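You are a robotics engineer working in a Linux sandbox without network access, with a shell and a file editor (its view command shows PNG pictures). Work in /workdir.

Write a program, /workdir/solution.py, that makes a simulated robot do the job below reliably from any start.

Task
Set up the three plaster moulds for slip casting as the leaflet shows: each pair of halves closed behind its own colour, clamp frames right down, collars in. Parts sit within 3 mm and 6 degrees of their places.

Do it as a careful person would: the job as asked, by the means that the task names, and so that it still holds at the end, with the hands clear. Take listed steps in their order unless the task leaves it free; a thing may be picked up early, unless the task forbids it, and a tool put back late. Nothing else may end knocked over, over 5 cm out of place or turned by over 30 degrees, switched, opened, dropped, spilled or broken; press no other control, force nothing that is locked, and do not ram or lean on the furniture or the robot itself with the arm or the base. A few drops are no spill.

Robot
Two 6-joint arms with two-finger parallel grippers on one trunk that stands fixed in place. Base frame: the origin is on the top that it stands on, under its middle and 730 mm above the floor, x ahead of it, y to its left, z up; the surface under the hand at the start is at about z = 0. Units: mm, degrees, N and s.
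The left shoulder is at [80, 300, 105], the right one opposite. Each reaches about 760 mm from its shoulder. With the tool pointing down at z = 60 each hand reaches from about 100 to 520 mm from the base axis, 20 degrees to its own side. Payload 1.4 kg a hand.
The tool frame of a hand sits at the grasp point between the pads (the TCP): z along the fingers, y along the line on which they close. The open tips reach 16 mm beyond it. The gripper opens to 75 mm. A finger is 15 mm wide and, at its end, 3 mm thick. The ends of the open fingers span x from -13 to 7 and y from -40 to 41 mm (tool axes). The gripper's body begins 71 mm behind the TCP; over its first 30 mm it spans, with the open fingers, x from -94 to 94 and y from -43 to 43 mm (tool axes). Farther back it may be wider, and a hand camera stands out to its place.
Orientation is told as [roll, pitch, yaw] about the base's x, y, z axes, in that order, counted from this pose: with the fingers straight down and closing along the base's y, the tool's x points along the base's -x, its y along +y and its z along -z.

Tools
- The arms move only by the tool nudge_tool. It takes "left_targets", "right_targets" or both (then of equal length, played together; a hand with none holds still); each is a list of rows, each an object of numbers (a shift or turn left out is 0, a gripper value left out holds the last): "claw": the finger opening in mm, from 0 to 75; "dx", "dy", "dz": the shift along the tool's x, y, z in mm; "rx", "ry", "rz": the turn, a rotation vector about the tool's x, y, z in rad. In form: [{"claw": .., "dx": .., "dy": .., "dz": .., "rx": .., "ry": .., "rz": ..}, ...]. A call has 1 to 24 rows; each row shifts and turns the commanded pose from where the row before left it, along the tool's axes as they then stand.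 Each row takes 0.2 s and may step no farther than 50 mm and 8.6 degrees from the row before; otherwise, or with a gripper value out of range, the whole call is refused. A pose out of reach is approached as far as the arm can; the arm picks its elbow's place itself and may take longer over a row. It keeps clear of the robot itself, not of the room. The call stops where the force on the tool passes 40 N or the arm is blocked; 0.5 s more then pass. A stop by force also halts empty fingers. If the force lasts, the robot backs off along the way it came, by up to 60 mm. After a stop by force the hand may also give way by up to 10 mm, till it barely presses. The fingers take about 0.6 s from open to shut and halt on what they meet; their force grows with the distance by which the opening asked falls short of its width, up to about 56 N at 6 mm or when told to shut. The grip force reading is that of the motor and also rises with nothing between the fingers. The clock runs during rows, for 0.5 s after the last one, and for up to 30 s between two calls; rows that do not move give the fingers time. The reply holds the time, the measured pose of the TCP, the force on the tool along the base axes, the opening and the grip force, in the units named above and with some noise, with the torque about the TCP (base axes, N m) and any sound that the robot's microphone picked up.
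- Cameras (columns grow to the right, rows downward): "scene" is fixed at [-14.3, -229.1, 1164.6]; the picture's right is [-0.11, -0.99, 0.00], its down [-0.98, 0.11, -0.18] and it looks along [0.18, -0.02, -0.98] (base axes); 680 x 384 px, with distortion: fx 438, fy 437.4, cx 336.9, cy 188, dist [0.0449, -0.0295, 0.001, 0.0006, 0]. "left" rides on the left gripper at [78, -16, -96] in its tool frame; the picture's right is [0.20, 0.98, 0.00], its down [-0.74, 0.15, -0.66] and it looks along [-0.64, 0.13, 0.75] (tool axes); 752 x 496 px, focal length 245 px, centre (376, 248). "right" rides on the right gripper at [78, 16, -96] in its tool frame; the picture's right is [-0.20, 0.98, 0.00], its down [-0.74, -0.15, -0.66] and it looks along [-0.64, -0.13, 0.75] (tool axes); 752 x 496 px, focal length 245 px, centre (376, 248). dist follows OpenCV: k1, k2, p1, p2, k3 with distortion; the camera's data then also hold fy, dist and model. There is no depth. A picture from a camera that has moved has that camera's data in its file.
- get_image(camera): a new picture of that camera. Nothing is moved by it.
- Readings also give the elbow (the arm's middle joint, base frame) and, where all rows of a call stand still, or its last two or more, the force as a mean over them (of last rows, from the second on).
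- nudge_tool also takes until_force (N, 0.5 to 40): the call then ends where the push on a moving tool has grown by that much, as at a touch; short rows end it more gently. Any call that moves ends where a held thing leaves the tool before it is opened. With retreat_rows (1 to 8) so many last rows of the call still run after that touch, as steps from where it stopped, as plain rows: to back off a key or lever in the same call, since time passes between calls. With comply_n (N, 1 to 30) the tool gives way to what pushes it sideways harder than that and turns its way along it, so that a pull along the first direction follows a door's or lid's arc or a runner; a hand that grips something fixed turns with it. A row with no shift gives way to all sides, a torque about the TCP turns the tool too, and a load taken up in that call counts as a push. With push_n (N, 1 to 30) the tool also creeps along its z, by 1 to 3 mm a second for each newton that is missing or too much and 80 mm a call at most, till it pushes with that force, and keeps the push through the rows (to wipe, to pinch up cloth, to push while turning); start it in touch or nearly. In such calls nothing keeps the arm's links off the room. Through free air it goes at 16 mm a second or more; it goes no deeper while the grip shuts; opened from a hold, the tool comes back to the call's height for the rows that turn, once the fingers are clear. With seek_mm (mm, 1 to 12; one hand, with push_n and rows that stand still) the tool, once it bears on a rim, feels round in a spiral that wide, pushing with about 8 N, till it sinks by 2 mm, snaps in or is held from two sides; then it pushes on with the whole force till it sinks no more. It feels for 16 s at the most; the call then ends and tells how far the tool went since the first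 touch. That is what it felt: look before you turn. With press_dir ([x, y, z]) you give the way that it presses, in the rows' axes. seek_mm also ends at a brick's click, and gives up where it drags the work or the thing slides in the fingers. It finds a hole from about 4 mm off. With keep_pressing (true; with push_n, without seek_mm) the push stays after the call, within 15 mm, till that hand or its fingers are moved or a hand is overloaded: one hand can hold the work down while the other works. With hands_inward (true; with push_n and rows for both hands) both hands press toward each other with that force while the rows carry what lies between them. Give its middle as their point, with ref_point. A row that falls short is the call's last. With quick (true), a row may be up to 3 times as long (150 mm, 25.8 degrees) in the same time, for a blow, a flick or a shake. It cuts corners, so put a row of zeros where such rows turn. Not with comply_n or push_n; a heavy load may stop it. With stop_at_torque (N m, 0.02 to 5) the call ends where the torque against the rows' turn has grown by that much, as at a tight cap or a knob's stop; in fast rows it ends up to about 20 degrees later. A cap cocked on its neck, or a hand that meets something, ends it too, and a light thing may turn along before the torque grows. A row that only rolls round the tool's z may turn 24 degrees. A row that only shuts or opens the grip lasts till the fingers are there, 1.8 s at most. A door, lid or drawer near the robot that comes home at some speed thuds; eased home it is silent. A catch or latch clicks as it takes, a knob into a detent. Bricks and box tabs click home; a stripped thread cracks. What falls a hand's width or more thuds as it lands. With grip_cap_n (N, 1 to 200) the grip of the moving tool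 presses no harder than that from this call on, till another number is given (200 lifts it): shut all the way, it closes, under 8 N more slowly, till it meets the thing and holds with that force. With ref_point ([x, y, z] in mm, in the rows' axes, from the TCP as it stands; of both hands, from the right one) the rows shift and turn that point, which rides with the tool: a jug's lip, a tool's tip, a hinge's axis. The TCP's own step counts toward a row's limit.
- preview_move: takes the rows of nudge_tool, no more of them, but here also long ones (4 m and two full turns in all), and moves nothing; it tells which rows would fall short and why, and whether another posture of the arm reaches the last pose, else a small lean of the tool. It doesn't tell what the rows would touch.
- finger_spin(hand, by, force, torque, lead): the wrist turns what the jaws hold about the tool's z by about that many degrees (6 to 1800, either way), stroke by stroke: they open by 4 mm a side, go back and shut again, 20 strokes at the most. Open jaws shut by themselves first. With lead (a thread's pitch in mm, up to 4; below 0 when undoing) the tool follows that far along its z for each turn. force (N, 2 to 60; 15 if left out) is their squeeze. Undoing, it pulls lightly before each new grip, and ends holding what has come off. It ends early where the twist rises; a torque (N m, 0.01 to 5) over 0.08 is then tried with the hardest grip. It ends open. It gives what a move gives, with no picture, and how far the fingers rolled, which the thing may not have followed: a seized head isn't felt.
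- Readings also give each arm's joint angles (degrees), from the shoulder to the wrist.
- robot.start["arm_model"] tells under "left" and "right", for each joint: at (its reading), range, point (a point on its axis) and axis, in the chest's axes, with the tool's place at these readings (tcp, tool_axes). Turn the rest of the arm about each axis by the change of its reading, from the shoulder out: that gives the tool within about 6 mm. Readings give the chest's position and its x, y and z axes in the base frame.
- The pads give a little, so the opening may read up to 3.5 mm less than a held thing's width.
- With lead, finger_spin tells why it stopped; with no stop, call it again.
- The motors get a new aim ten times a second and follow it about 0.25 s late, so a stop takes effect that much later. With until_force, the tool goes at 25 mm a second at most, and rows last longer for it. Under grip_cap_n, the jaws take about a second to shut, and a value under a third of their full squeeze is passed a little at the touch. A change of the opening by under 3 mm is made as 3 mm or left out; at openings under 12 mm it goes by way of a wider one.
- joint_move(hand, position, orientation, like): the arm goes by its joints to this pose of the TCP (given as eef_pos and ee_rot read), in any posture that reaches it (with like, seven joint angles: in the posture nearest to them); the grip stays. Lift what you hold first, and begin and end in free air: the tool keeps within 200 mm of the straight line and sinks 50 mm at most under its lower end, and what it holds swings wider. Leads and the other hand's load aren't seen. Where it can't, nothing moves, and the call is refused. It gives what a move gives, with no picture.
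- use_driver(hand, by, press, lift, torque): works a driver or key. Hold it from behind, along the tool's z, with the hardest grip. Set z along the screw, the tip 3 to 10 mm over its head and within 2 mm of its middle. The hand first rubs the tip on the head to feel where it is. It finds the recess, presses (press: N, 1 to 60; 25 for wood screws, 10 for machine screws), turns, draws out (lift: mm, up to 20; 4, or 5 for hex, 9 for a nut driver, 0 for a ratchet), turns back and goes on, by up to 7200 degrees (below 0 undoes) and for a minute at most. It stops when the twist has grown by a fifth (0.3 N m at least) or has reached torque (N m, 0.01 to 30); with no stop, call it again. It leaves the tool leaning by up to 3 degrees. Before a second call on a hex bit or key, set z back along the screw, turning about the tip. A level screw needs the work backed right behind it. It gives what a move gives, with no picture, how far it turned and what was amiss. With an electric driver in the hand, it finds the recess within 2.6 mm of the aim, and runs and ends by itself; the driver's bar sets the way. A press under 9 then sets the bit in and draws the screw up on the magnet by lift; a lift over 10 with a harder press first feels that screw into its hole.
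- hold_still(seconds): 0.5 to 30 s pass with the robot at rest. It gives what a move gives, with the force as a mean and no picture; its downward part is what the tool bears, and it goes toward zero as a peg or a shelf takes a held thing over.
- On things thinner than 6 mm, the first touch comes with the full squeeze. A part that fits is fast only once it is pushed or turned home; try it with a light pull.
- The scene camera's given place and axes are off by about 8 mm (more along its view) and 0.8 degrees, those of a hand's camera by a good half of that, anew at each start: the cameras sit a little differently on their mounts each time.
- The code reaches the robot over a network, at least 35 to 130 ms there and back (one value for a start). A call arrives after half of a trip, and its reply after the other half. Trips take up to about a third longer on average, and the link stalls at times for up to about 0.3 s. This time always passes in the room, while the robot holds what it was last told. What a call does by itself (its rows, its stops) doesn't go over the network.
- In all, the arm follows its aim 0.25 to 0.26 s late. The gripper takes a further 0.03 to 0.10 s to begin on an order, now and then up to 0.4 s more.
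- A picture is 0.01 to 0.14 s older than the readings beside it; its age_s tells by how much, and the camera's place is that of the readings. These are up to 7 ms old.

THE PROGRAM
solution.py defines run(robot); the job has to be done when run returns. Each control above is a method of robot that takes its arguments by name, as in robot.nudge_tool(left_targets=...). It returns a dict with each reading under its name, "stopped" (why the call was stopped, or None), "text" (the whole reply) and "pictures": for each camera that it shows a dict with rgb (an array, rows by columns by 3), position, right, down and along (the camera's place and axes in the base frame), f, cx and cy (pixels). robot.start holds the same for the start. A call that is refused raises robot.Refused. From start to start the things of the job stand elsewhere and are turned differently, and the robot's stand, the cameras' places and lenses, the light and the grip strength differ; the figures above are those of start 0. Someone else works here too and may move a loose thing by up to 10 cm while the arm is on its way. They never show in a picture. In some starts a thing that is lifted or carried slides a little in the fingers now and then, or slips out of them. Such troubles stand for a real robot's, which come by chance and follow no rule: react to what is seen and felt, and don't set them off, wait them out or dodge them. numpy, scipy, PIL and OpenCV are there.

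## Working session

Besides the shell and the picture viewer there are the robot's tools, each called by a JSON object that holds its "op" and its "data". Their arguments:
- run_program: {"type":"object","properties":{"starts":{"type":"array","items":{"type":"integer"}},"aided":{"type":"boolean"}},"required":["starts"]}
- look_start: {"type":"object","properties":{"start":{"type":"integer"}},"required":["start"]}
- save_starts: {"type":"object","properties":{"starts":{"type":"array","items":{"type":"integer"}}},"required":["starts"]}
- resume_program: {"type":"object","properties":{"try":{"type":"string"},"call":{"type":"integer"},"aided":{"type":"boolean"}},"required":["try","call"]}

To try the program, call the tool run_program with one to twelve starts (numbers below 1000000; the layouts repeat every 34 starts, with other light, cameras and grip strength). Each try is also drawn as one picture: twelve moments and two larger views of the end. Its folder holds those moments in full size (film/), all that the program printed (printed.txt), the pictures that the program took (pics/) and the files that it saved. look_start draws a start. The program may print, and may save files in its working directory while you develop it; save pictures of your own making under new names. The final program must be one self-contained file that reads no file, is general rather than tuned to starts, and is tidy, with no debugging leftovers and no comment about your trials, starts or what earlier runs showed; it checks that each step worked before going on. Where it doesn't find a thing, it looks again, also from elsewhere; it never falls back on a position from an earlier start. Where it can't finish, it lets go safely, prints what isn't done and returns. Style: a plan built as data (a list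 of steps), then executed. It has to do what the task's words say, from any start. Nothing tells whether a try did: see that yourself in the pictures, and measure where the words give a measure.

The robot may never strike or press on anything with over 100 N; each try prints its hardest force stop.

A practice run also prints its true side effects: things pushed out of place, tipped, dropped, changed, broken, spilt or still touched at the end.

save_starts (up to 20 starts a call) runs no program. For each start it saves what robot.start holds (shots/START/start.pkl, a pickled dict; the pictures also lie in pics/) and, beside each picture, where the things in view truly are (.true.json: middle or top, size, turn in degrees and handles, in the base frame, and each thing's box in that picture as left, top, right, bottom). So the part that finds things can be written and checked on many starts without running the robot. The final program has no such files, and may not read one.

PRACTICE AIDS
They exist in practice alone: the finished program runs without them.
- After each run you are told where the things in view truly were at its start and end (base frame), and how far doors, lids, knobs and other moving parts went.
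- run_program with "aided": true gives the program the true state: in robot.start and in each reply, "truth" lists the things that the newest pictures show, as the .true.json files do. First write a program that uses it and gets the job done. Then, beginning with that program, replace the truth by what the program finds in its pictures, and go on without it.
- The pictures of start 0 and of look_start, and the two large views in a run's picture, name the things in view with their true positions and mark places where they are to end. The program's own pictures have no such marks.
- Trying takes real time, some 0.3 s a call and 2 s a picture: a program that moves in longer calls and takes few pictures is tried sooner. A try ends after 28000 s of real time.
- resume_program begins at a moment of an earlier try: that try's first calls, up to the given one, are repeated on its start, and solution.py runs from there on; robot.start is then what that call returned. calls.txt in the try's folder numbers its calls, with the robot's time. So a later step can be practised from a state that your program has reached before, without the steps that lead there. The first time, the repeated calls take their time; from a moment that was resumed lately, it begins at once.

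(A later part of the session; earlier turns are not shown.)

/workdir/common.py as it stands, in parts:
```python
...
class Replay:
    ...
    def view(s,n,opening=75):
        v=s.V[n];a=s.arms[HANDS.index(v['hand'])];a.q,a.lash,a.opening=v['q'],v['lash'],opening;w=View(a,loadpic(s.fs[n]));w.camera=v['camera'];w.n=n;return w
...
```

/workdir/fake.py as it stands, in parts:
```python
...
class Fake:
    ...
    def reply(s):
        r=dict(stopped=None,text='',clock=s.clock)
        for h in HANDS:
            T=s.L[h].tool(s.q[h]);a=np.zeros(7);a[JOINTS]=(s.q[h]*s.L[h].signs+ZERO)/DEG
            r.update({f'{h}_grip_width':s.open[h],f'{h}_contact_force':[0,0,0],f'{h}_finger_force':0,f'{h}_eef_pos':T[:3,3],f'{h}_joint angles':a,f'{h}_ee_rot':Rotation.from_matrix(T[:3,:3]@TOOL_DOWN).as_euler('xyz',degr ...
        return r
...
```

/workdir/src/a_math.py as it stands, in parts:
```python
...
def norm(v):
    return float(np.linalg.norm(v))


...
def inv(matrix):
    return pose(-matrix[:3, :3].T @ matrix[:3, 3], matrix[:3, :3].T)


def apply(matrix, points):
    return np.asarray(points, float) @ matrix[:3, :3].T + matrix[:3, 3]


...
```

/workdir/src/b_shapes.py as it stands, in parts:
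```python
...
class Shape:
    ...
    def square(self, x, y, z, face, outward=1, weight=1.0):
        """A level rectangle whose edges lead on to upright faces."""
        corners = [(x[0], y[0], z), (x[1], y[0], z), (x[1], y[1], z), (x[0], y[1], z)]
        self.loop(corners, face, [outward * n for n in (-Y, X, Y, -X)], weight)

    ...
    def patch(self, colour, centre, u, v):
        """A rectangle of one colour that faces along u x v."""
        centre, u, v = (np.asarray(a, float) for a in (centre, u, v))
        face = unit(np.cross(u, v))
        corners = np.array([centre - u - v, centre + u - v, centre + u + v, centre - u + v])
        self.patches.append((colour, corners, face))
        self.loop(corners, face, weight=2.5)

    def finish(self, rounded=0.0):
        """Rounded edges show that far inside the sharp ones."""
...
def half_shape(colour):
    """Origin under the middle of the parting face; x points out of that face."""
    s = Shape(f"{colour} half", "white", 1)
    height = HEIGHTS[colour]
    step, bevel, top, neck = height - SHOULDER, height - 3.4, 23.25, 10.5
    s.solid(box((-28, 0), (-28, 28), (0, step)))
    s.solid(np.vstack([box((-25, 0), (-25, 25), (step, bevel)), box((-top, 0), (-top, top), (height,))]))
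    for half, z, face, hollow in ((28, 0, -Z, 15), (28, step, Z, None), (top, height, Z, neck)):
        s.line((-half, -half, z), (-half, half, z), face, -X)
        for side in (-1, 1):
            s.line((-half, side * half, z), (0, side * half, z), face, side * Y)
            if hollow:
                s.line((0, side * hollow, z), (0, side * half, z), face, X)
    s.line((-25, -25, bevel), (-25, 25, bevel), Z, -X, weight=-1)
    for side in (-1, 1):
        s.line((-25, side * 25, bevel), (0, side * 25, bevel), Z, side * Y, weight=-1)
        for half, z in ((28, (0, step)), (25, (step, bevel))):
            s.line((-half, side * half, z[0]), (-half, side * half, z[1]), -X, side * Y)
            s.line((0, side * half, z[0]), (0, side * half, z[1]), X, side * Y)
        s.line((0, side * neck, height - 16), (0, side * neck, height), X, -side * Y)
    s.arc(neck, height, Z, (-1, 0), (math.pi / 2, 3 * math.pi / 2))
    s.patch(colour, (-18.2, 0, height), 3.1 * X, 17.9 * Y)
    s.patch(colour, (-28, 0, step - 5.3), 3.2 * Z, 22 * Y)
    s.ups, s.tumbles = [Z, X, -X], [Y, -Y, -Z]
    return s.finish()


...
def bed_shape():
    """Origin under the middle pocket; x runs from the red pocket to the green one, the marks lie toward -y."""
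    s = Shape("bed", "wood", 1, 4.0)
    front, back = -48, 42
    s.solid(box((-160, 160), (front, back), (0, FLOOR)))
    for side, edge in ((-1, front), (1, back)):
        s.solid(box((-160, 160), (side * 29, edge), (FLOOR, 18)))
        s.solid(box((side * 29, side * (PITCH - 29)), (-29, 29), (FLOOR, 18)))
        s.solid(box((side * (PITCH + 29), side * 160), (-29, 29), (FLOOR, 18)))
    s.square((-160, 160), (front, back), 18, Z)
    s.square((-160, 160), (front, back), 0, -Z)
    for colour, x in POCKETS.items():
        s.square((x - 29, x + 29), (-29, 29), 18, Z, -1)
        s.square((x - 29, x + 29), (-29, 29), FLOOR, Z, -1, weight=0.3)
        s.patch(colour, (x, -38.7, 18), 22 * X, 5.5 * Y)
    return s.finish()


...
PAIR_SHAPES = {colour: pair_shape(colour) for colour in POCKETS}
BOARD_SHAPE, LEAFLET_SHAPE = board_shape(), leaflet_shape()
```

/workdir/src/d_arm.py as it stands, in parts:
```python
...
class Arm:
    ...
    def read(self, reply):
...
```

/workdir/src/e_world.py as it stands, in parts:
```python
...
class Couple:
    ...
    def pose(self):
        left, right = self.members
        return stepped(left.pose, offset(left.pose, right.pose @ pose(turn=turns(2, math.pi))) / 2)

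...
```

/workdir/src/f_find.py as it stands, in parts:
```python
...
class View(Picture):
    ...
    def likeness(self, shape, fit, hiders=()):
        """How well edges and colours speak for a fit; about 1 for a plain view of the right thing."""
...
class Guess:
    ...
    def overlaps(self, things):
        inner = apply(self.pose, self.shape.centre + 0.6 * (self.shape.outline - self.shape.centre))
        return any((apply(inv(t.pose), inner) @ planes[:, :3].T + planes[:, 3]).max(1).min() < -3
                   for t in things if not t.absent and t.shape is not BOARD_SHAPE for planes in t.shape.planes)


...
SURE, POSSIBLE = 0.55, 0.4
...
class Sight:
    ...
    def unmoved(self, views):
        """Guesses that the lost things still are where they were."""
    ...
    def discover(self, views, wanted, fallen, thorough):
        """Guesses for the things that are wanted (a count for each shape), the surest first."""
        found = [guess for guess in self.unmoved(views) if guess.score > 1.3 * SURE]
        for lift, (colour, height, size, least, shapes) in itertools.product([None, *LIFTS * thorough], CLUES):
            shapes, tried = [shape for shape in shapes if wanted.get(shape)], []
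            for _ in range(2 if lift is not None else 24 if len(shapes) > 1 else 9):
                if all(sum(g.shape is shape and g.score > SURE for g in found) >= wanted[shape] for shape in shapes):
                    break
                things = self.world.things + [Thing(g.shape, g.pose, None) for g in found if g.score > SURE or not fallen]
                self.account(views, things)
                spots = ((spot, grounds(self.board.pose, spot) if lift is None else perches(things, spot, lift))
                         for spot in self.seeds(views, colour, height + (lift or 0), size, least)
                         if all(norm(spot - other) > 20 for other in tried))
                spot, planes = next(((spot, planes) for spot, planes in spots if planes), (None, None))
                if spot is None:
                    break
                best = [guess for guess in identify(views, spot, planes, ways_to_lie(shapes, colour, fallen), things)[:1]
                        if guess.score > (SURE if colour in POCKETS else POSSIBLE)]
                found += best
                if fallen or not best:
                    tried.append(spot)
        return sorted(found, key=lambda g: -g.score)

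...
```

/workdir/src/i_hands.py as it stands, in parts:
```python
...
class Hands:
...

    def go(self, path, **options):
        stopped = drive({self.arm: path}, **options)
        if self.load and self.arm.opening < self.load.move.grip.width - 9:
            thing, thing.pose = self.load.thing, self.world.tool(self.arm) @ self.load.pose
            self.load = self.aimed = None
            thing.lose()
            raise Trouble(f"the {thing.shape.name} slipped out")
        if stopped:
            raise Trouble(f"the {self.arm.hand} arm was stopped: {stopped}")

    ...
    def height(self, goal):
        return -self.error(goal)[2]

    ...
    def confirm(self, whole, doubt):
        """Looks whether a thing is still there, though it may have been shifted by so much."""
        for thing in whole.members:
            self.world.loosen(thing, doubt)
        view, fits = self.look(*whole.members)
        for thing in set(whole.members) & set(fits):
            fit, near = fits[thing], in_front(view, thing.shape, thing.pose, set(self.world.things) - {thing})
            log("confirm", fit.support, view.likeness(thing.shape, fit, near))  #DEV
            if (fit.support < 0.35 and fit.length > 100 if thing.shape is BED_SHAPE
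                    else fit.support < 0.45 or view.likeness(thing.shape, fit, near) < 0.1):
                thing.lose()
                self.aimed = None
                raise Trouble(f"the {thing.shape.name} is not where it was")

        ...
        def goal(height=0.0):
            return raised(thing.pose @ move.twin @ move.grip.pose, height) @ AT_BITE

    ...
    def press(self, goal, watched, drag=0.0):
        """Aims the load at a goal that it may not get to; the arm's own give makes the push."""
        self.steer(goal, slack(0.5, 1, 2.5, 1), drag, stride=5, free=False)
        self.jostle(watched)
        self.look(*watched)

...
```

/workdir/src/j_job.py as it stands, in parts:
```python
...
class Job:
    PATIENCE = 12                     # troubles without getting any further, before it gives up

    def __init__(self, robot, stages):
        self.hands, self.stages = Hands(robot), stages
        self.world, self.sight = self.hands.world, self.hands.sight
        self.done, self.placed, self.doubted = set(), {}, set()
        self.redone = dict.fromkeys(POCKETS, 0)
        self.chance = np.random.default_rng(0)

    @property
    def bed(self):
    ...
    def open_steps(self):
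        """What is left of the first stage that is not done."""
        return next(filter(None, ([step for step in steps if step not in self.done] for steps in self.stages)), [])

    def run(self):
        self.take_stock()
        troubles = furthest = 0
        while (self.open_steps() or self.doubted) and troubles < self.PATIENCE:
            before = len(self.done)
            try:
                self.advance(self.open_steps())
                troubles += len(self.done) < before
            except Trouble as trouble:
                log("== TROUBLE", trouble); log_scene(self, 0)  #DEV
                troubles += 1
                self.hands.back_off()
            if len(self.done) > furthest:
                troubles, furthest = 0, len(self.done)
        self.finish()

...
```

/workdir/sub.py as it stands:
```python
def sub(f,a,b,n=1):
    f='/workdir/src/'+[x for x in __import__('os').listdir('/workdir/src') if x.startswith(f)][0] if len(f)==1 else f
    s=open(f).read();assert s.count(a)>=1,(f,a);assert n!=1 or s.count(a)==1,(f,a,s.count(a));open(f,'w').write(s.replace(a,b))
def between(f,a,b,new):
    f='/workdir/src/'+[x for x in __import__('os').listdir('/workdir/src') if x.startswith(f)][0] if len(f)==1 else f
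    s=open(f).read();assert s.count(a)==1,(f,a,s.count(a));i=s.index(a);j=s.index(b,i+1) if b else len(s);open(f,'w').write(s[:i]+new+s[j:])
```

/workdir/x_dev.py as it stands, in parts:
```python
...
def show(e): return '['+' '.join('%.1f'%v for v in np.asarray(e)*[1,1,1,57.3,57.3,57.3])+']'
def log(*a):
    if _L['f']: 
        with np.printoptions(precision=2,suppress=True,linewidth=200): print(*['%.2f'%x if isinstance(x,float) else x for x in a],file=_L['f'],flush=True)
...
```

```bash
cd /workdir && cat src/d_arm.py src/e_world.py
```

```text
# ---------------------------------------------------------------- the arms

JOINTS = [0, 1, 3, 4, 5, 6]
ZERO = np.array([0, 0, 0, 0, 90, 0]) * DEG
STRETCHED = 24 * DEG              # with the elbow any straighter, the arm can't be trusted to go where it is told
LEAST_REVERSAL = np.array([0.1, 0.15, 0.15, 0.1, 0.12, 0.3]) * DEG
SHYNESS = np.array([0, 0, 0, 0.08, 0.12, 0.08]) * DEG     # a wrist joint that turns back had better fall short


def turns(axis, angles):
    """Rotation matrices about one of the base axes, for an array of angles."""
    c, s = np.cos(angles), np.sin(angles)
    i, j = (axis + 1) % 3, (axis + 2) % 3
    matrices = np.zeros(np.shape(angles) + (3, 3))
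    matrices[..., axis, axis] = 1
    matrices[..., i, i], matrices[..., j, j], matrices[..., j, i], matrices[..., i, j] = c, c, s, -s
    return matrices


class Linkage:
    """An arm's geometry. Its joints: swing, shoulder, elbow, wrist pitch, wrist tilt and roll."""

    def __init__(self, model, chest):
        points, axes = np.array(model["point"])[JOINTS] + chest, np.array(model["axis"])[JOINTS]
        tool = np.array(model["tool_axes"]).T
        mirror = np.sign(axes[0, 2])
        self.signs = np.array([mirror, 1, 1, 1, mirror, mirror])
        q = self.joints(model["at"])
        self.limits = np.sort((np.array(model["range"])[JOINTS].T * DEG - ZERO) * self.signs, axis=0)
        self.limits[0, 2] = max(self.limits[0, 2], STRETCHED)
        self.base = points[0] * (1, 1, 0)
        flat = (points - self.base) @ turns(2, q[0])
        self.shoulder = flat[1] * (1, 0, 1)
        pitches = turns(1, np.cumsum(q[1:4]))
        self.links = [(flat[i + 2] - flat[i + 1]) @ pitches[i] * keep
                      for i, keep in enumerate([(0, 0, 1), (1, 0, 1), (0, 0, 1)])]
        wrist = self.base + turns(2, q[0]) @ (self.shoulder + sum(p @ link for p, link in zip(pitches, self.links)))
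        self.tip = (np.array(model["tcp"]) + chest - wrist) @ tool * (1, 0, 1)

    def joints(self, reading):
        return (np.array(reading)[JOINTS] * DEG - ZERO) * self.signs

    def chain(self, q):
        """The shoulder, elbow and two wrist points, and the tool's pose; q may hold many postures."""
        swing = turns(2, q[..., 0])
        points = [self.base + swing @ self.shoulder]
        for i, link in enumerate(self.links):
            frame = swing @ turns(1, q[..., 1:i + 2].sum(-1))
            points.append(points[-1] + frame @ link)
        tool = np.zeros(q.shape[:-1] + (4, 4))
        tool[..., :3, :3] = frame @ turns(0, q[..., 4]) @ turns(2, q[..., 5])
        tool[..., :3, 3], tool[..., 3, 3] = points[-1] + tool[..., :3, :3] @ self.tip, 1
        return np.stack(points, -2), tool

    def tool(self, q):
        return self.chain(q)[1]

    def jacobian(self, q):
        """The tool's step for a turn of each joint."""
        points, tool = self.chain(q)
        swing = turns(2, q[0])
        axes = np.array([Z, swing[:, 1], swing[:, 1], swing[:, 1], swing @ turns(1, q[1:4].sum())[:, 0], tool[:3, 2]])
        return np.vstack([np.cross(axes, tool[:3, 3] - np.vstack([self.base, points, points[-1]])).T, axes.T])

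    def solve(self, tool):
        """The posture for a pose of the tool (or many); not a number where it is too far."""
        turn = tool[..., :3, :3]
        wrist = tool[..., :3, 3] - turn @ self.tip - self.base
        swing = np.arctan2(wrist[..., 1], wrist[..., 0])
        rest = turns(2, -swing) @ turn
        pitch = np.arctan2(rest[..., 0, 2], rest[..., 2, 2]) % (2 * math.pi)
        upper, fore, last = (norm(link) for link in self.links)
        out = np.hypot(wrist[..., 0], wrist[..., 1]) - last * np.sin(pitch) - self.shoulder[0]
        up = wrist[..., 2] - last * np.cos(pitch) - self.shoulder[2]
        with np.errstate(invalid="ignore"):
            bend = np.arccos((out ** 2 + up ** 2 - upper ** 2 - fore ** 2) / (2 * upper * fore))
        shoulder = np.arctan2(out, up) - np.arctan2(fore * np.sin(bend), upper + fore * np.cos(bend))
        elbow = bend - math.atan2(self.links[1][0], self.links[1][2])
        return np.stack([swing, shoulder, elbow, pitch - shoulder - elbow, np.arcsin(-rest[..., 1, 2].clip(-1, 1)),
                         np.arctan2(rest[..., 1, 0], rest[..., 1, 1])], -1)

    def room(self, q):
        """How far a posture stays from the ends of the joints; below zero where it can't be taken."""
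        return np.nan_to_num(np.minimum(q - self.limits[0], self.limits[1] - q).min(-1), nan=-1.0)


def as_rows(tools):
    return [dict(zip(("dx", "dy", "dz", "rx", "ry", "rz"), map(float, offset(np.eye(4), inv(a) @ b))))
            for a, b in zip(tools, tools[1:])]


class Arm:
    """Drives one arm by postures, and makes up for the friction that leaves each joint short of its aim."""

    def __init__(self, robot, hand):
        self.robot, self.hand = robot, hand
        self.linkage = Linkage(robot.start["arm_model"][hand], np.array(robot.start["chest position"]))
        self.q = self.linkage.joints(robot.start[f"{hand}_joint angles"])
        self.lash, self.heading, self.play = np.zeros(6), np.zeros(6), np.full(6, 0.1 * DEG)
        self.read(robot.start)
        self.aim, self.shunned, self.risks = self.q.copy(), [], []
        self.friction = np.array([0.27, 0.97, 0.84, 0.56, 0.62, 0.52]) * DEG
        self.doubt = np.diag(np.repeat([0.6, 0.08], 6) * DEG) ** 2
        picture = Picture(robot.start["pictures"][hand])
        self.mount = find_mount(picture, hand, self.opening, inv(self.linkage.tool(self.q)) @ picture.camera)
        self.gains = find_gains(picture)

    def read(self, reply):
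        self.opening, self.force, place, rpy, angles = (reply[f"{self.hand}_{name}"] for name in (
            "grip_width", "contact_force", "eef_pos", "ee_rot", "joint angles"))
        tool = pose(place, Rotation.from_euler("xyz", rpy, degrees=True).as_matrix() @ TOOL_DOWN)
        q = self.linkage.joints(angles)
        weights = np.array([1, 1, 1, 1 / DEG, 1 / DEG, 1 / DEG]) ** 2
        slopes = self.linkage.jacobian(q)
        q += np.linalg.solve(slopes.T * weights @ slopes + np.eye(6) / DEG ** 2,
                             slopes.T * weights @ offset(self.linkage.tool(q), tool))
        self.reach(q)

    def reach(self, q):
        """Notes a new posture, and on which side of its play it leaves each joint."""
        self.lash, self.q = np.clip(self.lash + (q - self.q) / self.play, -1, 1), q

    @property
    def link(self):
        """The posture of the links, which trail their motors by the play."""
        return self.q - self.play * self.lash

    def burden(self, q):
        """By how much each joint's friction is scaled in a posture: the shoulder's grows with the reach."""
        reach = norm((self.linkage.chain(q)[0][-1] - self.linkage.base)[:2])
        return np.array([1, max(0.35, reach / 330), 1, 1, 1, 1])

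    def rows(self, path, stride):
        """The rows that lead the links through the postures; the slack is taken up before the first leg.

        Without any postures, the rows ease off, so that the arm presses on nothing.
        """
        aims, q = [self.aim], self.link
        if not path:
            aims, self.heading = list(np.linspace(self.aim, self.within(self.q), 3)), np.zeros(6)
        for goal in path:
            turning = (goal - q) * self.heading < 0
            moves = np.abs(goal - q) > np.where(turning, LEAST_REVERSAL, 0.03 * DEG)
            self.heading = np.where(moves, np.sign(goal - q), self.heading)
            lead = self.friction * self.burden(goal) + self.play - SHYNESS * turning
            lead = np.where(moves, lead * self.heading, aims[-1] - q)
            goal = np.where(moves, goal, q)
            if len(aims) == 1 and 0.4 * DEG < np.abs(q + lead - aims[-1]).max() < 4 * DEG:
                aims.append(self.within(q + 0.15 * (aims[-1] - q) + 0.85 * lead))
            start, end = aims[-1], self.within(goal + lead)
            count = 1
            while True:
                leg = np.linspace(start, end, count + 1)
                tools = self.linkage.tool(leg)
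                steps = np.array([offset(a, b) for a, b in zip(tools, tools[1:])])
                excess = max(np.linalg.norm(steps[:, :3], axis=1).max() / stride,
                             np.linalg.norm(steps[:, 3:], axis=1).max() / (8.3 * DEG))
                if excess <= 1:
                    break
                count = max(count + 1, math.ceil(count * excess))
            aims.extend(leg[1:])
            q = goal
        self.aim = aims[-1].copy()
        return as_rows(self.linkage.tool(np.array(aims)))

    def preview(self, path, claw=None):
        """What the robot says of a path of postures, without moving."""
        knots, count = [self.aim, *path], 24 // len(path)
        legs = [np.linspace(a, b, count, endpoint=False) for a, b in zip(knots, knots[1:])]
        rows = as_rows(self.linkage.tool(np.vstack([*legs, path[-1]])))
        if claw is not None:
            rows[0]["claw"] = float(claw)
        text = self.robot.preview_move(**{f"{self.hand}_targets": rows})["text"]
        if "short" in text: log("preview", text[:300])  #DEV
        return text

    def within(self, q):
        return np.clip(q, self.linkage.limits[0] + 1.5 * DEG, self.linkage.limits[1] - 1.5 * DEG)

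    def learn(self, before, settled, free):
        """After a move in free air, mends the idea of the aim and of the friction by how far each joint trails."""
        travel, linkage, burden = np.abs(self.q - before), self.linkage, self.burden(self.q)
        carry = np.eye(12)
        carry[:6, :6] = np.linalg.solve(linkage.jacobian(self.q), lever(
            linkage.tool(self.q)[:3, 3] - linkage.tool(before)[:3, 3]) @ linkage.jacobian(before))
        self.doubt = carry @ self.doubt @ carry.T + np.diag(np.repeat([1, 0.02], 6)) * DEG ** 2 * (
            0.001 + 0.015 * travel.sum())
        for joint, heading in enumerate(self.heading if free else ()):
            behind, band = self.aim[joint] - self.q[joint], self.friction[joint] * burden[joint]
            if travel[joint] < 0.25 * DEG or self.lash[joint] * heading <= 0:
                heading = np.sign(behind)
                if abs(behind) < band:
                    continue
            slope, surprise = np.kron([1, heading * burden[joint]], np.eye(6)[joint]), behind - heading * band
            noise = (0.1 * DEG + min(0.1 * DEG if settled else 0.3 * DEG, 0.02 * travel[joint])) ** 2
            self.doubt[joint, joint] += max(0, surprise ** 2 / 4 - noise - slope @ self.doubt @ slope)
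            gain = self.doubt @ slope / (slope @ self.doubt @ slope + noise)
            self.aim -= gain[:6] * surprise
            self.friction += gain[6:] * surprise
            self.doubt -= np.outer(gain, slope @ self.doubt)


def drive(paths, stride=45, claw=None, rest=0, free=True, **options):
    """Plays paths of postures, one for each arm given, at once; tells why the move was stopped, if it was."""
    before = {arm: arm.q for arm in paths}
    rows = {arm: arm.rows(path, stride) for arm, path in paths.items()}
    count = max(1, max(map(len, rows.values())) + rest)
    for own in rows.values():
        own.extend({} for _ in range(count - len(own)))
        if claw is not None:
            own[0]["claw"] = float(claw)
    robot = next(iter(paths)).robot
    for first in range(0, count, 24):
        targets = {f"{arm.hand}_targets": own[first:first + 24] for arm, own in rows.items()}
        try:
            reply = robot.nudge_tool(**targets, **options)
        except robot.Refused as refusal:
            reply = {**robot.hold_still(seconds=0.5), "stopped": f"refused ({refusal})"}
        stopped = reply["stopped"] or ("out of reach" if "out of reach" in reply["text"] else None)
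        if stopped:
            break
    for arm, path in paths.items():
        for passed in path[:-1]:
            arm.reach(passed)
        arm.read(reply)
        arm.behind = arm.aim - arm.q  #DEV
        if stopped:
            arm.aim, arm.heading = arm.q.copy(), np.zeros(6)
            arm.doubt[:6, :6] += np.eye(6) * (0.7 * DEG) ** 2
        arm.learn(before[arm], rest > 2, free and rest > 1 and not stopped and norm(arm.force) < 8)
    log_drive(paths, count, reply)  #DEV
    return stopped


# ---------------------------------------------------------------- where the hands and the things truly are

def spread(place, turn):
    """A pose's covariance from its standard deviations in mm and in degrees."""
    return np.diag(np.r_[np.broadcast_to(place, 3), np.broadcast_to(turn, 3) * DEG] ** 2)


def in_axes(frame):
    """Maps a step in the outer axes to the same step in the frame's axes."""
    return np.kron(np.eye(2), frame[:3, :3].T)


# An arm's errors: joint offsets, joint play, its stand, its hand, and a rest that changes with the posture.
ERROR_MEANS = np.array([np.array([0, 0.5, 0, 0, 0, 0]) * DEG, np.array([0.1, 0.05, 0, 0.1, 0.12, 0.15]) * DEG,
                        [0, 0, 0, 0, -0.8 * DEG, 0], [-1.5, 0, 0, 0, 0, 0], np.zeros(6)])
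ERROR_SIGMAS = np.array([np.array([0.8, 0.8, 2.2, 3, 1.5, 1.5]) * DEG, np.array([5, 5, 3, 15, 10, 25]) * DEG / 100,
                         [10, 3, 6, 0.4 * DEG, 0.9 * DEG, 0.3 * DEG], [1.5, 1.5, 3, *[0.3 * DEG] * 3],
                         [1.2, 1.2, 1.2, *[0.4 * DEG] * 3]])


@dataclass(eq=False)
class Thing:
    shape: Shape
    pose: np.ndarray
    slot: np.ndarray          # its rows in the world's covariance
    base: object = None       # the thing that it rides on
    absent: bool = False      # it is not at that pose any more
    lost: bool = False        # and it has to be looked for
    misses: int = 0           # how often in a row it did not show where it should

    @property
    def centre(self):
        return apply(self.pose, self.shape.centre)

    @property
    def members(self):
        return [self]

    def lose(self):
        self.absent = self.lost = True

    def rides_on(self, other):
        return self.base is not None and (self.base is other or self.base.rides_on(other))


@dataclass(eq=False)
class Couple:
    """Two halves that stand face to face, and are to be taken as a pair."""
    shape: Shape
    members: list

    @property
    def pose(self):
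        left, right = self.members
        return stepped(left.pose, offset(left.pose, right.pose @ pose(turn=turns(2, math.pi))) / 2)

    centre = Thing.centre


class World:
    """A Kalman filter over the errors of both arms and the poses of all things."""

    def __init__(self, arms):
        self.arms, self.things = arms, []
        self.errors = {arm.hand: ERROR_MEANS.copy() for arm in arms}
        self.slots = {arm.hand: i * 30 + np.arange(30) for i, arm in enumerate(arms)}
        self.last_postures = {arm.hand: arm.q for arm in arms}
        self.covariance = np.diag(np.tile(ERROR_SIGMAS.ravel() ** 2, len(arms)))

    def add(self, shape, place, doubt, base=None):
        size = len(self.covariance)
        self.covariance = np.pad(self.covariance, (0, 6))
        self.things.append(Thing(shape, place, size + np.arange(6)))
        self.put(self.things[-1], place, doubt, base)
        return self.things[-1]

    def put(self, thing, place, doubt, base=None):
        """Gives a thing a new pose, whose doubt is its own or comes on top of that of the thing that it rides on."""
        thing.pose, thing.base, thing.absent, thing.lost, thing.misses = place, base, False, False, 0
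        self.covariance[thing.slot], self.covariance[:, thing.slot] = 0, 0
        if base:
            arm = lever(place[:3, 3] - base.pose[:3, 3])
            self.covariance[thing.slot] = arm @ self.covariance[base.slot]
            self.covariance[:, thing.slot] = self.covariance[:, base.slot] @ arm.T
        self.covariance[np.ix_(thing.slot, thing.slot)] += doubt

    def loosen(self, thing, doubt):
        """Allows that a thing has been moved, with all that rides on it."""
        things = [thing, *(other for other in self.things if other.rides_on(thing))]
        rows = np.concatenate([other.slot for other in things])
        spreading = np.vstack([lever(other.pose[:3, 3] - thing.pose[:3, 3]) for other in things])
        self.covariance[np.ix_(rows, rows)] += spreading @ doubt @ spreading.T

    def tool(self, arm, q=None):
        """The tool's true pose now, or in another posture with the play in its middle."""
        offsets, play, stand, hand, rest = self.errors[arm.hand]
        plain = arm.linkage.tool((arm.q - play * arm.lash if q is None else q) + offsets)
        return stepped(plain, lever(plain[:3, 3] - arm.linkage.base) @ stand + in_axes(plain).T @ hand + rest)

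    def camera(self, arm):
        return self.tool(arm) @ arm.mount

    def posture(self, arm, goal, frame=np.eye(4), slack=None):
        """The posture that truly brings a frame that rides on the tool to the goal.

        Given some slack, the big joints, which move by jerks, stay at rest where the others will do.
        """
        offsets = self.errors[arm.hand][0]
        fresh = arm.linkage.solve(goal @ inv(frame)) - offsets
        tries = [] if slack is None else [(arm.link, [3, 4, 5]), (arm.link, [1, 3, 4, 5])]
        weights = np.ones(6) if slack is None else 1 / slack
        for q, joints in [*tries, (fresh if np.isfinite(fresh).all() else arm.link, list(range(6)))]:
            q = q.copy()
            for _ in range(5):
                tool = self.tool(arm, q)
                error = weights * offset(tool @ frame, goal)
                slopes = weights[:, None] * (lever(tool[:3, :3] @ frame[:3, 3]) @ arm.linkage.jacobian(q + offsets))
                q[joints] += np.linalg.lstsq(slopes[:, joints], error, rcond=None)[0].clip(-0.3, 0.3)
            if np.abs(error).max() < 0.75 and arm.linkage.room(q) > 2 * DEG:
                break
        return q

    def advance(self, arm):
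        """Lets the part of the arm's error that can't be foreseen fade as the arm moves."""
        travel = np.abs(arm.q - self.last_postures[arm.hand])
        self.last_postures[arm.hand] = arm.q
        kept, rows = math.exp(-travel.sum() / (40 * DEG) - 0.004), self.slots[arm.hand][24:]
        self.errors[arm.hand][4] *= kept
        self.covariance[rows] *= kept
        self.covariance[:, rows] *= kept
        loose = arm.linkage.jacobian(arm.q) * np.minimum(travel + 0.03 * DEG, 0.6 * ERROR_MEANS[1])
        self.covariance[np.ix_(rows, rows)] += (1 - kept ** 2) * np.diag(ERROR_SIGMAS[4] ** 2) + loose @ loose.T

    def sight(self, arm, thing):
        """The thing's expected pose in the camera, its slopes against the filter's state, and its covariance."""
        tool, joints = self.tool(arm), arm.linkage.jacobian(arm.q)
        own = np.hstack([joints, -joints * arm.lash, lever(tool[:3, 3] - arm.linkage.base), in_axes(tool).T, np.eye(6)])
        camera = tool @ arm.mount
        slopes = np.zeros((6, len(self.covariance)))
        slopes[:, thing.slot] = in_axes(camera)
        slopes[:, self.slots[arm.hand]] = -in_axes(camera) @ lever(thing.pose[:3, 3] - tool[:3, 3]) @ own
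        seen = inv(camera) @ thing.pose
        blur = spread(0.1 + norm(seen[:3, 3]) ** 2 / 150000, 0.15 if thing.shape.radius > 100 else 0.5)
        return seen, slopes, slopes @ self.covariance @ slopes.T + blur

    def observe(self, arm, thing, fit):
        """Takes in a fit; one that the filter would not have believed counts less."""
        seen, slopes, doubt = self.sight(arm, thing)
        pull = fit.pull - fit.info @ offset(fit.seen, seen)
        force = np.linalg.solve(np.eye(6) + fit.info @ doubt, pull)
        doubt = doubt * max(1.0, force @ doubt @ force / 25)
        gain = self.covariance @ slopes.T @ np.linalg.inv(np.eye(6) + fit.info @ doubt)
        change = gain @ pull
        self.covariance -= gain @ fit.info @ slopes @ self.covariance
        self.covariance = (self.covariance + self.covariance.T) / 2
        for other in self.arms:
            self.errors[other.hand] += change[self.slots[other.hand]].reshape(5, 6)
            other.play = self.errors[other.hand][1].clip(0.03 * DEG, DEG)
        for other in self.things:
            other.pose = stepped(other.pose, change[other.slot])
```

```bash
cd /workdir && cat src/h_steps.py x_cap.py x_dev.py build.py; cat t_marks.py
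```

```text
# ---------------------------------------------------------------- the plan

@dataclass(frozen=True)
class Step:
    """One part to be put in its place on the bed; without a part, a last look at a mould."""
    stage: str
    colour: str
    shape: Shape = None
    height: float = 0.0       # of its place over the bed's underside
    fits: str = ""            # the earlier stage that it is lined up with
    give: float = 0.0         # how far it may be set off from that part, toward its place on the bed
    turned: bool = False
    depth: float = 0.0        # how far it sinks into or over what takes it
    play: float = np.inf      # how far it can lie to the side in there
    slide: float = 0.0        # how far it is slid along the bed
    gap: float = 0.0          # and how much of that way is left for when the pair is closed

    @property
    def place(self):
        return pose((POCKETS[self.colour], 0, self.height), turns(2, math.pi * self.turned))

    @property
    def pairs(self):
        return self.shape in PAIR_SHAPES.values()

    def __str__(self):
        return f"{self.stage} of the {self.colour} mould"


def leaflet_steps():
    """The leaflet's steps in their order; within each, the three moulds may be served in any order."""
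    base = FLOOR + FOOT
    return [
        [Step("foot", c, FOOT_SHAPE, FLOOR, depth=6, play=1) for c in POCKETS],
        [Step("left half", c, HALF_SHAPES[c], base, "foot", 0.7, slide=8, gap=0.9) for c in POCKETS],
        [Step("right half", c, HALF_SHAPES[c], base, "left half", turned=True, slide=9, gap=2.4) for c in POCKETS],
        [Step("closed pair", c, PAIR_SHAPES[c], base, "foot", 1.0) for c in POCKETS],
        [Step("frame", c, FRAME_SHAPE, base + HEIGHTS[c] - SHOULDER, "closed pair", 0.3, depth=SHOULDER, play=0.75)
         for c in POCKETS],
        [Step("collar", c, COLLAR_SHAPE, base + HEIGHTS[c] - SPIGOT, "closed pair", 0.5, depth=SPIGOT, play=1)
         for c in POCKETS],
        [Step("check", c) for c in POCKETS],
    ]


def ending(router, step, goal, mould):
    """The ways to hold the part as it goes into its place; mould holds the parts already there."""
    terrain = Terrain(router.sight, [*router.thing.members, *mould])
    ways = (-step.gap, 0, 0), (-step.gap - step.slide, 0, step.depth)
    costs = np.maximum(*(router.costs(goal @ pose(way), terrain) for way in ways))
    top = step.shape.outline[:, 2].max()
    for g, grip in enumerate(router.grips):
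        lean = angle(grip.pose[:3, 2], -Z)
        costs[:, :, g] += np.inf if lean > 41 * DEG or grip.cost >= FETCH else (lean / (25 * DEG)) ** 2
        if step.turned:
            beside, above = overhang(grip, step.shape, top - SHOULDER + 1), overhang(grip, step.shape, top)
            costs[:, :, g] += np.inf if beside > 4.5 else 1.5 * max(0, beside + 1.5) + (above > -1)
    return Holds(goal, costs)
CAP=1900
import pickle as _pk, time as _tm, traceback as _tb
_L=dict(f=None,views=[],n=0,scenes=[],drives=[],cap=globals().get('CAP',1750))
def show(e): return '['+' '.join('%.1f'%v for v in np.asarray(e)*[1,1,1,57.3,57.3,57.3])+']'
def log(*a):
    if _L['f']: 
        with np.printoptions(precision=2,suppress=True,linewidth=200): print(*['%.2f'%x if isinstance(x,float) else x for x in a],file=_L['f'],flush=True)
def log_drive(paths,count,r):
    import re
    t=' | '.join(l for l in r.get('text','').splitlines() if l.strip() and not re.match(r'(left_|right_|clock|chest|left joints|right joints)',l))
    if r['clock']>_L.get('cap',1e9): raise RuntimeError('clock cap')
    for a in paths:
        log('  drive',a.hand[0],count,'t%.1f'%r['clock'],'F',np.round(a.force).astype(int),'w%.1f'%a.opening,'behind',(a.behind/DEG).round(1),'h',a.heading.astype(int),t[:400] if t!=_L.get('t') else '');_L['t']=t
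        _L['drives'].append(dict(hand=a.hand,q=a.q,behind=a.behind,aim=a.aim.copy(),friction=a.friction.copy(),heading=a.heading,text=r.get('text'),clock=r['clock']))
def note_view(v,r=None):
    v.n=_L['n'];_L['n']+=1
    if r and r.get('truth'): _L.setdefault('truth',{})[v.n]=r['truth']
def log_view(v,fits,hiders):
    if not _L['f']: return
    _L['views'].append(dict(n=v.n,hand=v.hand,q=v.q,lash=v.lash,camera=v.camera,mount=v.mount,fits=[(t.shape.name,f.seen,f.support,f.length,inv(v.camera)@t.pose) for t,f in fits.items()],load=[(s.name,T) for s,T in hiders]))
    if v.n>21: log('look',v.n,' '.join('%s:%d'%(t.shape.name.replace(' half','')[:5],100*f.support) for t,f in list(fits.items())[:7]))
def log_scene(job,say=1):
    _L['scenes'].append(dict(n=_L['n'],things=[(t.shape.name,t.pose) for t in job.world.things if not t.absent],H=job.sight.cloth if say else None,errors={k:v.copy() for k,v in job.world.errors.items()}))
    if say: log('== SCENE missing',[s.name for s in job.sight.missing()])
_run=globals().get('run')
def run(robot):
    _L['f']=open('log.txt','w');t0=_tm.process_time()
    try: _run(robot)
    except Exception: log('== CRASH',_tb.format_exc());print('CRASH')
    finally:
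        log('== END cpu',_tm.process_time()-t0);_pk.dump(dict(views=_L['views'],scenes=_L['scenes'],drives=_L['drives'],truth=_L.get('truth'),start={k:v for k,v in robot.start.items() if k!='pictures'}),open('log.pkl','wb'))
import sys,glob,re
# build.py dev [extra.py ...] | final
s=''.join(open(f).read() for f in sorted(glob.glob('/workdir/src/*.py')))
if sys.argv[1]=='final': s=''.join(l for l in s.splitlines(True) if not l.rstrip().endswith('#DEV'))
else:
    for f in sys.argv[2:]+['/workdir/x_dev.py']: s+='\n\n'+open(f).read()
open('/workdir/solution.py','w').write(s)
# t_marks.py name: joint estimate of a few model parameters over logged fits
import sys
exec(open('common.py').read())
def params(shape,P):
    # displacement fields (n,3) for each parameter
    idx=[np.linalg.norm(shape.points-p,axis=1).argmin() for p in P];F,O=shape.faces[idx],shape.others[idx];mark=shape.weights[idx]>2
    out={}
    if shape is BED_SHAPE:
        out['mark z']=mark[:,None]*Z;out['mark y']=mark[:,None]*Y
        out['mark w']=mark[:,None]*Y*((P[:,1]+38.7)/5.5)[:,None]
        out['outer round']=(~mark&((P[:,1]<-47)|(P[:,1]>41)|(abs(P[:,0])>159)))[:,None]*-unit(F+O)
        out['front y']=(~mark&(P[:,1]<-47.9))[:,None]*Y;out['back y']=(~mark&(P[:,1]>41.9))[:,None]*Y
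        out['bottom z']=(P[:,2]<1)[:,None]*Z;out['floor z']=(abs(P[:,2]-12)<.1)[:,None]*Z
        out['pocket round']=(~mark&(abs(P[:,1])<29.5)&(abs(P[:,0])<140)&(P[:,2]>17))[:,None]*-unit(F+O)
    else:
        top=shape.outline[:,2].max();tm=mark&(P[:,2]>top-.1);sx=np.sign(P[:,:1])
        out['top mark z']=tm[:,None]*Z;out['top mark x']=tm[:,None]*X*sx;out['side mark x']=(mark&~tm)[:,None]*X*sx;out['side mark z']=(mark&~tm)[:,None]*Z
        r=np.hypot(P[:,0],P[:,1]);neck=~mark&(abs(r-10.5)<.1)&(P[:,2]>top-.1)
        out['neck r']=neck[:,None]*P*(1,1,0)/10.5;out['neck z']=neck[:,None]*Z
        out['top edge']=(~mark&~neck&(P[:,2]>top-.1))[:,None]*-unit(O);out['bevel z']=(abs(P[:,2]-top+3.4)<.05)[:,None]*Z
        out['step round']=(abs(P[:,2]-top+SHOULDER)<.05)[:,None]*-unit(F+O);out['bottom z']=(P[:,2]<.05)[:,None]*Z
    return out
want=sys.argv[1];A=b=0;N=0
for r in sorted(glob.glob('runs/021*')):
    R=Replay(os.path.basename(r));c=[]
    for n,v in R.V.items():
        for name,seen,sup,L,_ in v['fits']:
            if want in name and sup>.8 and norm(seen[:3,3])<(260 if want=='bed' else 190) and L>100: c.append((n,name,seen))
    for n,name,seen in c[::max(1,len(c)//14)]:
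        v=R.V[n];w=R.view(n,60);sh=BYNAME[name];hid=[(BYNAME[a],T) for a,T in v['load']]+[(BYNAME[f[0]],f[1]) for f in v['fits'] if f[1] is not seen and f[0]!='board' and (want=='bed' or f[0]!='bed')]
        seen=fit_shape(w,sh,seen,hiders=hid,reaches=(2,2)).seen
        P,px,nm,wt=w.edges(sh,seen,hid)
        if len(P)<50: continue
        where,st=w.search(px,nm,2);bel=st*np.exp(-.5*(where/.9)**2);k=bel.argmax(1);g=where[np.arange(len(k)),k];W=bel.max(1)*wt
        S=w.slopes(P,seen,nm);pr=params(sh,P);Q=np.column_stack([(S[:,:3]*(d@seen[:3,:3].T)).sum(1) for d in pr.values()])
        J=np.hstack([S,Q]);H=J.T*W@J;h=J.T*W@g;K=np.linalg.solve(H[:6,:6]+1e-3*np.eye(6),H[:6,6:])
        A=A+H[6:,6:]-H[6:,:6]@K;b=b+h[6:]-K.T@h[:6];N+=1
C=np.linalg.inv(A+np.eye(len(b))*4);print(want,N,{k:'%.2f±%.2f'%(x,s) for k,x,s in zip(pr,C@b,np.sqrt(np.diag(C)))})
```

```bash
cd /workdir && cat > /tmp/ed1.py <<'EOF'
exec(open('/workdir/sub.py').read())
sub('f','''        inner = apply(self.pose, self.shape.centre + 0.6 * (self.shape.outline - self.shape.centre))
        return any((apply(inv(t.pose), inner) @ planes[:, :3].T + planes[:, 3]).max(1).min() < -3
                   for t in things if not t.absent and t.shape is not BOARD_SHAPE for planes in t.shape.planes)
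''','''        """Whether it would cut into one of the things; frames and collars may sit on a pair."""
        inner = apply(self.pose, self.shape.centre + 0.6 * (self.shape.outline - self.shape.centre))
        exempt = [BOARD_SHAPE, *(PAIR_SHAPES.values() if self.shape.colour != "white" else ())]
        return any((apply(inv(t.pose), inner) @ planes[:, :3].T + planes[:, 3]).max(1).min() < -3
                   for t in things if not t.absent and t.shape not in exempt for planes in t.shape.planes)
''')
sub('f','''        found = [guess for guess in self.unmoved(views) if guess.score > 1.3 * SURE]
''','''        found = [g for g in self.unmoved(views) if g.score > (1.3 * SURE if g.shape.colour == "white" else SURE)]
''')
sub('i','''                    else fit.support < 0.45 or view.likeness(thing.shape, fit, near) < 0.1):''',
'''                    else fit.support < 0.45 or not thing.base and view.likeness(thing.shape, fit, near) < 0.1):''')
sub('i','''        for _ in range(5):
            error = self.error(goal())[:2]
            log("centring", drag, show(self.error(goal())))  #DEV
            if norm(error) < 0.9:
                break
            left, before = error @ before / (before @ before + 1e-9), error
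            drag = drag + 1.5 if left > 0.6 else drag / 2 if left > 0 else 0.0
            self.press(goal() @ pose(0.4 * Z), watched, drag)
''','''        eased = pose((max(0.0, self.height(goal())) + 0.7) * Z)
        for _ in range(4):
            error = self.error(goal())[:2]
            log("centring", drag, show(self.error(goal())))  #DEV
            if norm(error) < 0.9:
                break
            left, before = error @ before / (before @ before + 1e-9), error
            drag = drag + 2.5 if left > 0.6 else drag / 2 if left > 0 else 0.0
            self.press(goal() @ eased, watched, drag)
''')
sub('b','''    s.square((-160, 160), (front, back), 0, -Z)
''','''    s.square((-160, 160), (front, back), 0.5, -Z)
''')
sub('b','''        s.patch(colour, (x, -38.7, 18), 22 * X, 5.5 * Y)
    return s.finish()''','''        s.patch(colour, (x, -38.5, 18.3), 22 * X, 5.5 * Y)
    return s.finish()''')
sub('b','height - 3.4, 23.25, 10.5','height - 3.5, 23.1, 10.5')
sub('b','step - 5.3)','step - 5.6)')
sub('d','''        self.opening, self.force, place, rpy, angles = (reply''','''        self.clock = reply["clock"]
        self.opening, self.force, place, rpy, angles = (reply''')
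sub('j','''    PATIENCE = 12                     # troubles without getting any further, before it gives up
''','''    PATIENCE = 12                     # troubles without getting any further, before it gives up
    TIME_LIMIT = 3600                 # and seconds in all
''')
sub('j','''        while (self.open_steps() or self.doubted) and troubles < self.PATIENCE:
            before''','''        while (self.open_steps() or self.doubted) and troubles < self.PATIENCE and self.hands.clock < self.TIME_LIMIT:
            before''')
sub('i','''    def go(self, path, **options):''','''    @property
    def clock(self):
        return max(arm.clock for arm in self.arms)

    def go(self, path, **options):''')
EOF
python /tmp/ed1.py; grep "==" runs/021_start176/log.txt | cut -c1-200 | head -60
```

```text
== SCENE missing []
== risk right [ 208. -220.   34.] [ 0.  0. -1.] 0
== risk right [170.   6.  45.] [-0. -0. -1.] 0
== risk left [ 44. 145.  25.] [-0.  0. -1.] inf
== risk left [ 44. 145.  25.] [-0.  0. -1.] inf
== risk left [ 45. 145.  26.] [-0.2  0.  -1. ] inf
== risk left [ 42. 145.  26.] [ 0.2 -0.  -1. ] inf
== risk left [ 42. 145.  26.] [ 0.2 -0.  -1. ] inf
== risk left [ 45. 145.  26.] [-0.2  0.  -1. ] inf
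== risk left [ 44. 145.  28.] [-0.  0. -1.] inf
== risk left [ 44. 145.  28.] [-0.  0. -1.] inf
== risk left [ 45. 145.  29.] [-0.2  0.  -1. ] inf
== risk left [ 42. 145.  29.] [ 0.2 -0.  -1. ] inf
== risk left [ 42. 145.  29.] [ 0.2 -0.  -1. ] inf
== risk left [ 45. 145.  29.] [-0.2  0.  -1. ] inf
== risk left [ 47. 145.  26.] [-0.3  0.  -0.9] inf
== risk left [ 44. 145.  25.] [-0.  0. -1.] inf
== risk left [ 40. 146.  26.] [ 0.3 -0.  -0.9] inf
== risk left [ 47. 145.  29.] [-0.3  0.  -0.9] inf
== risk left [ 40. 146.  29.] [ 0.3 -0.  -0.9] inf
== risk right [ 44. 145.  25.] [-0.  0. -1.] inf
== risk right [ 45. 145.  26.] [-0.2  0.  -1. ] inf
== risk right [ 45. 145.  26.] [-0.2  0.  -1. ] inf
== risk right [ 42. 145.  26.] [ 0.2 -0.  -1. ] inf
== risk left [ 44. 145.  28.] [-0.  0. -1.] inf
== risk left [ 40. 146.  26.] [ 0.3 -0.  -0.9] inf
== risk right [ 44. 145.  28.] [-0.  0. -1.] inf
== risk right [ 45. 145.  29.] [-0.2  0.  -1. ] inf
== risk left [ 47. 145.  26.] [-0.3  0.  -0.9] inf
== risk right [ 45. 145.  29.] [-0.2  0.  -1. ] inf
== risk right [ 47. 145.  26.] [-0.3  0.  -0.9] inf
== risk right [ 42. 145.  29.] [ 0.2 -0.  -1. ] inf
== risk left [ 39. 146.  26.] [ 0.5 -0.1 -0.9] inf
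== risk left [ 48. 145.  26.] [-0.5  0.1 -0.9] inf
== risk right [ 47. 145.  26.] [-0.3  0.  -0.9] inf
== risk left [ 40. 146.  29.] [ 0.3 -0.  -0.9] 0
== risk left [174.   5.  49.] [-0.3  0.1 -0.9] 0
== risk left [170.   6.  45.] [-0. -0. -1.] 0
== DO foot of the blue mould right True 0.00 [ 208. -220.   20.] 0 56
== RESULT foot of the blue mould [-0.3 -0.7 -0.5 -0.1 0.3 -0.2] []
== DO foot of the green mould left True 1.00 [245. 409.  18.] 10 56
== RESULT foot of the green mould [0.7 -0.2 -0.7 0.4 -0.1 -0.0] []
== risk right [ 47. 145.  29.] [-0.3  0.  -0.9] inf
== risk left [ 38. 146.  29.] [ 0.5 -0.1 -0.9] 0
== risk left [172.  11.  50.] [-0.2 -0.5 -0.9] 0
== DO foot of the red mould left True 7.00 [ 43. 145.  12.] 30 56
== TROUBLE the left arm was stopped: out of reach
== risk left [ 41. 144.  25.] [-0.  0. -1.] 0
== risk left [169.   5.  45.] [-0. -0. -1.] 0
== DO foot of the red mould left True 2.30 [ 41. 144.  12.] 0 56
== TROUBLE the left arm was stopped: out of reach
== risk left [ 47. 144.  30.] [-0.5  0.1 -0.9] 0
== DO foot of the red mould left True 6.90 [ 42. 144.  12.] 30 56
== TROUBLE the left arm was stopped: out of reach
== risk right [ 46. 145.  29.] [-0.4  0.  -0.9] inf
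== DO foot of the red mould left True 7.40 [ 42. 145.  12.] 20 56
== TROUBLE the left arm was stopped: out of reach
== risk right [ 47. 144.  27.] [-0.5  0.1 -0.9] inf
== risk right [ 38. 145.  27.] [ 0.3 -0.  -0.9] inf
== risk left [ 25. 147.  24.] [-0.  0. -1.] 0
```

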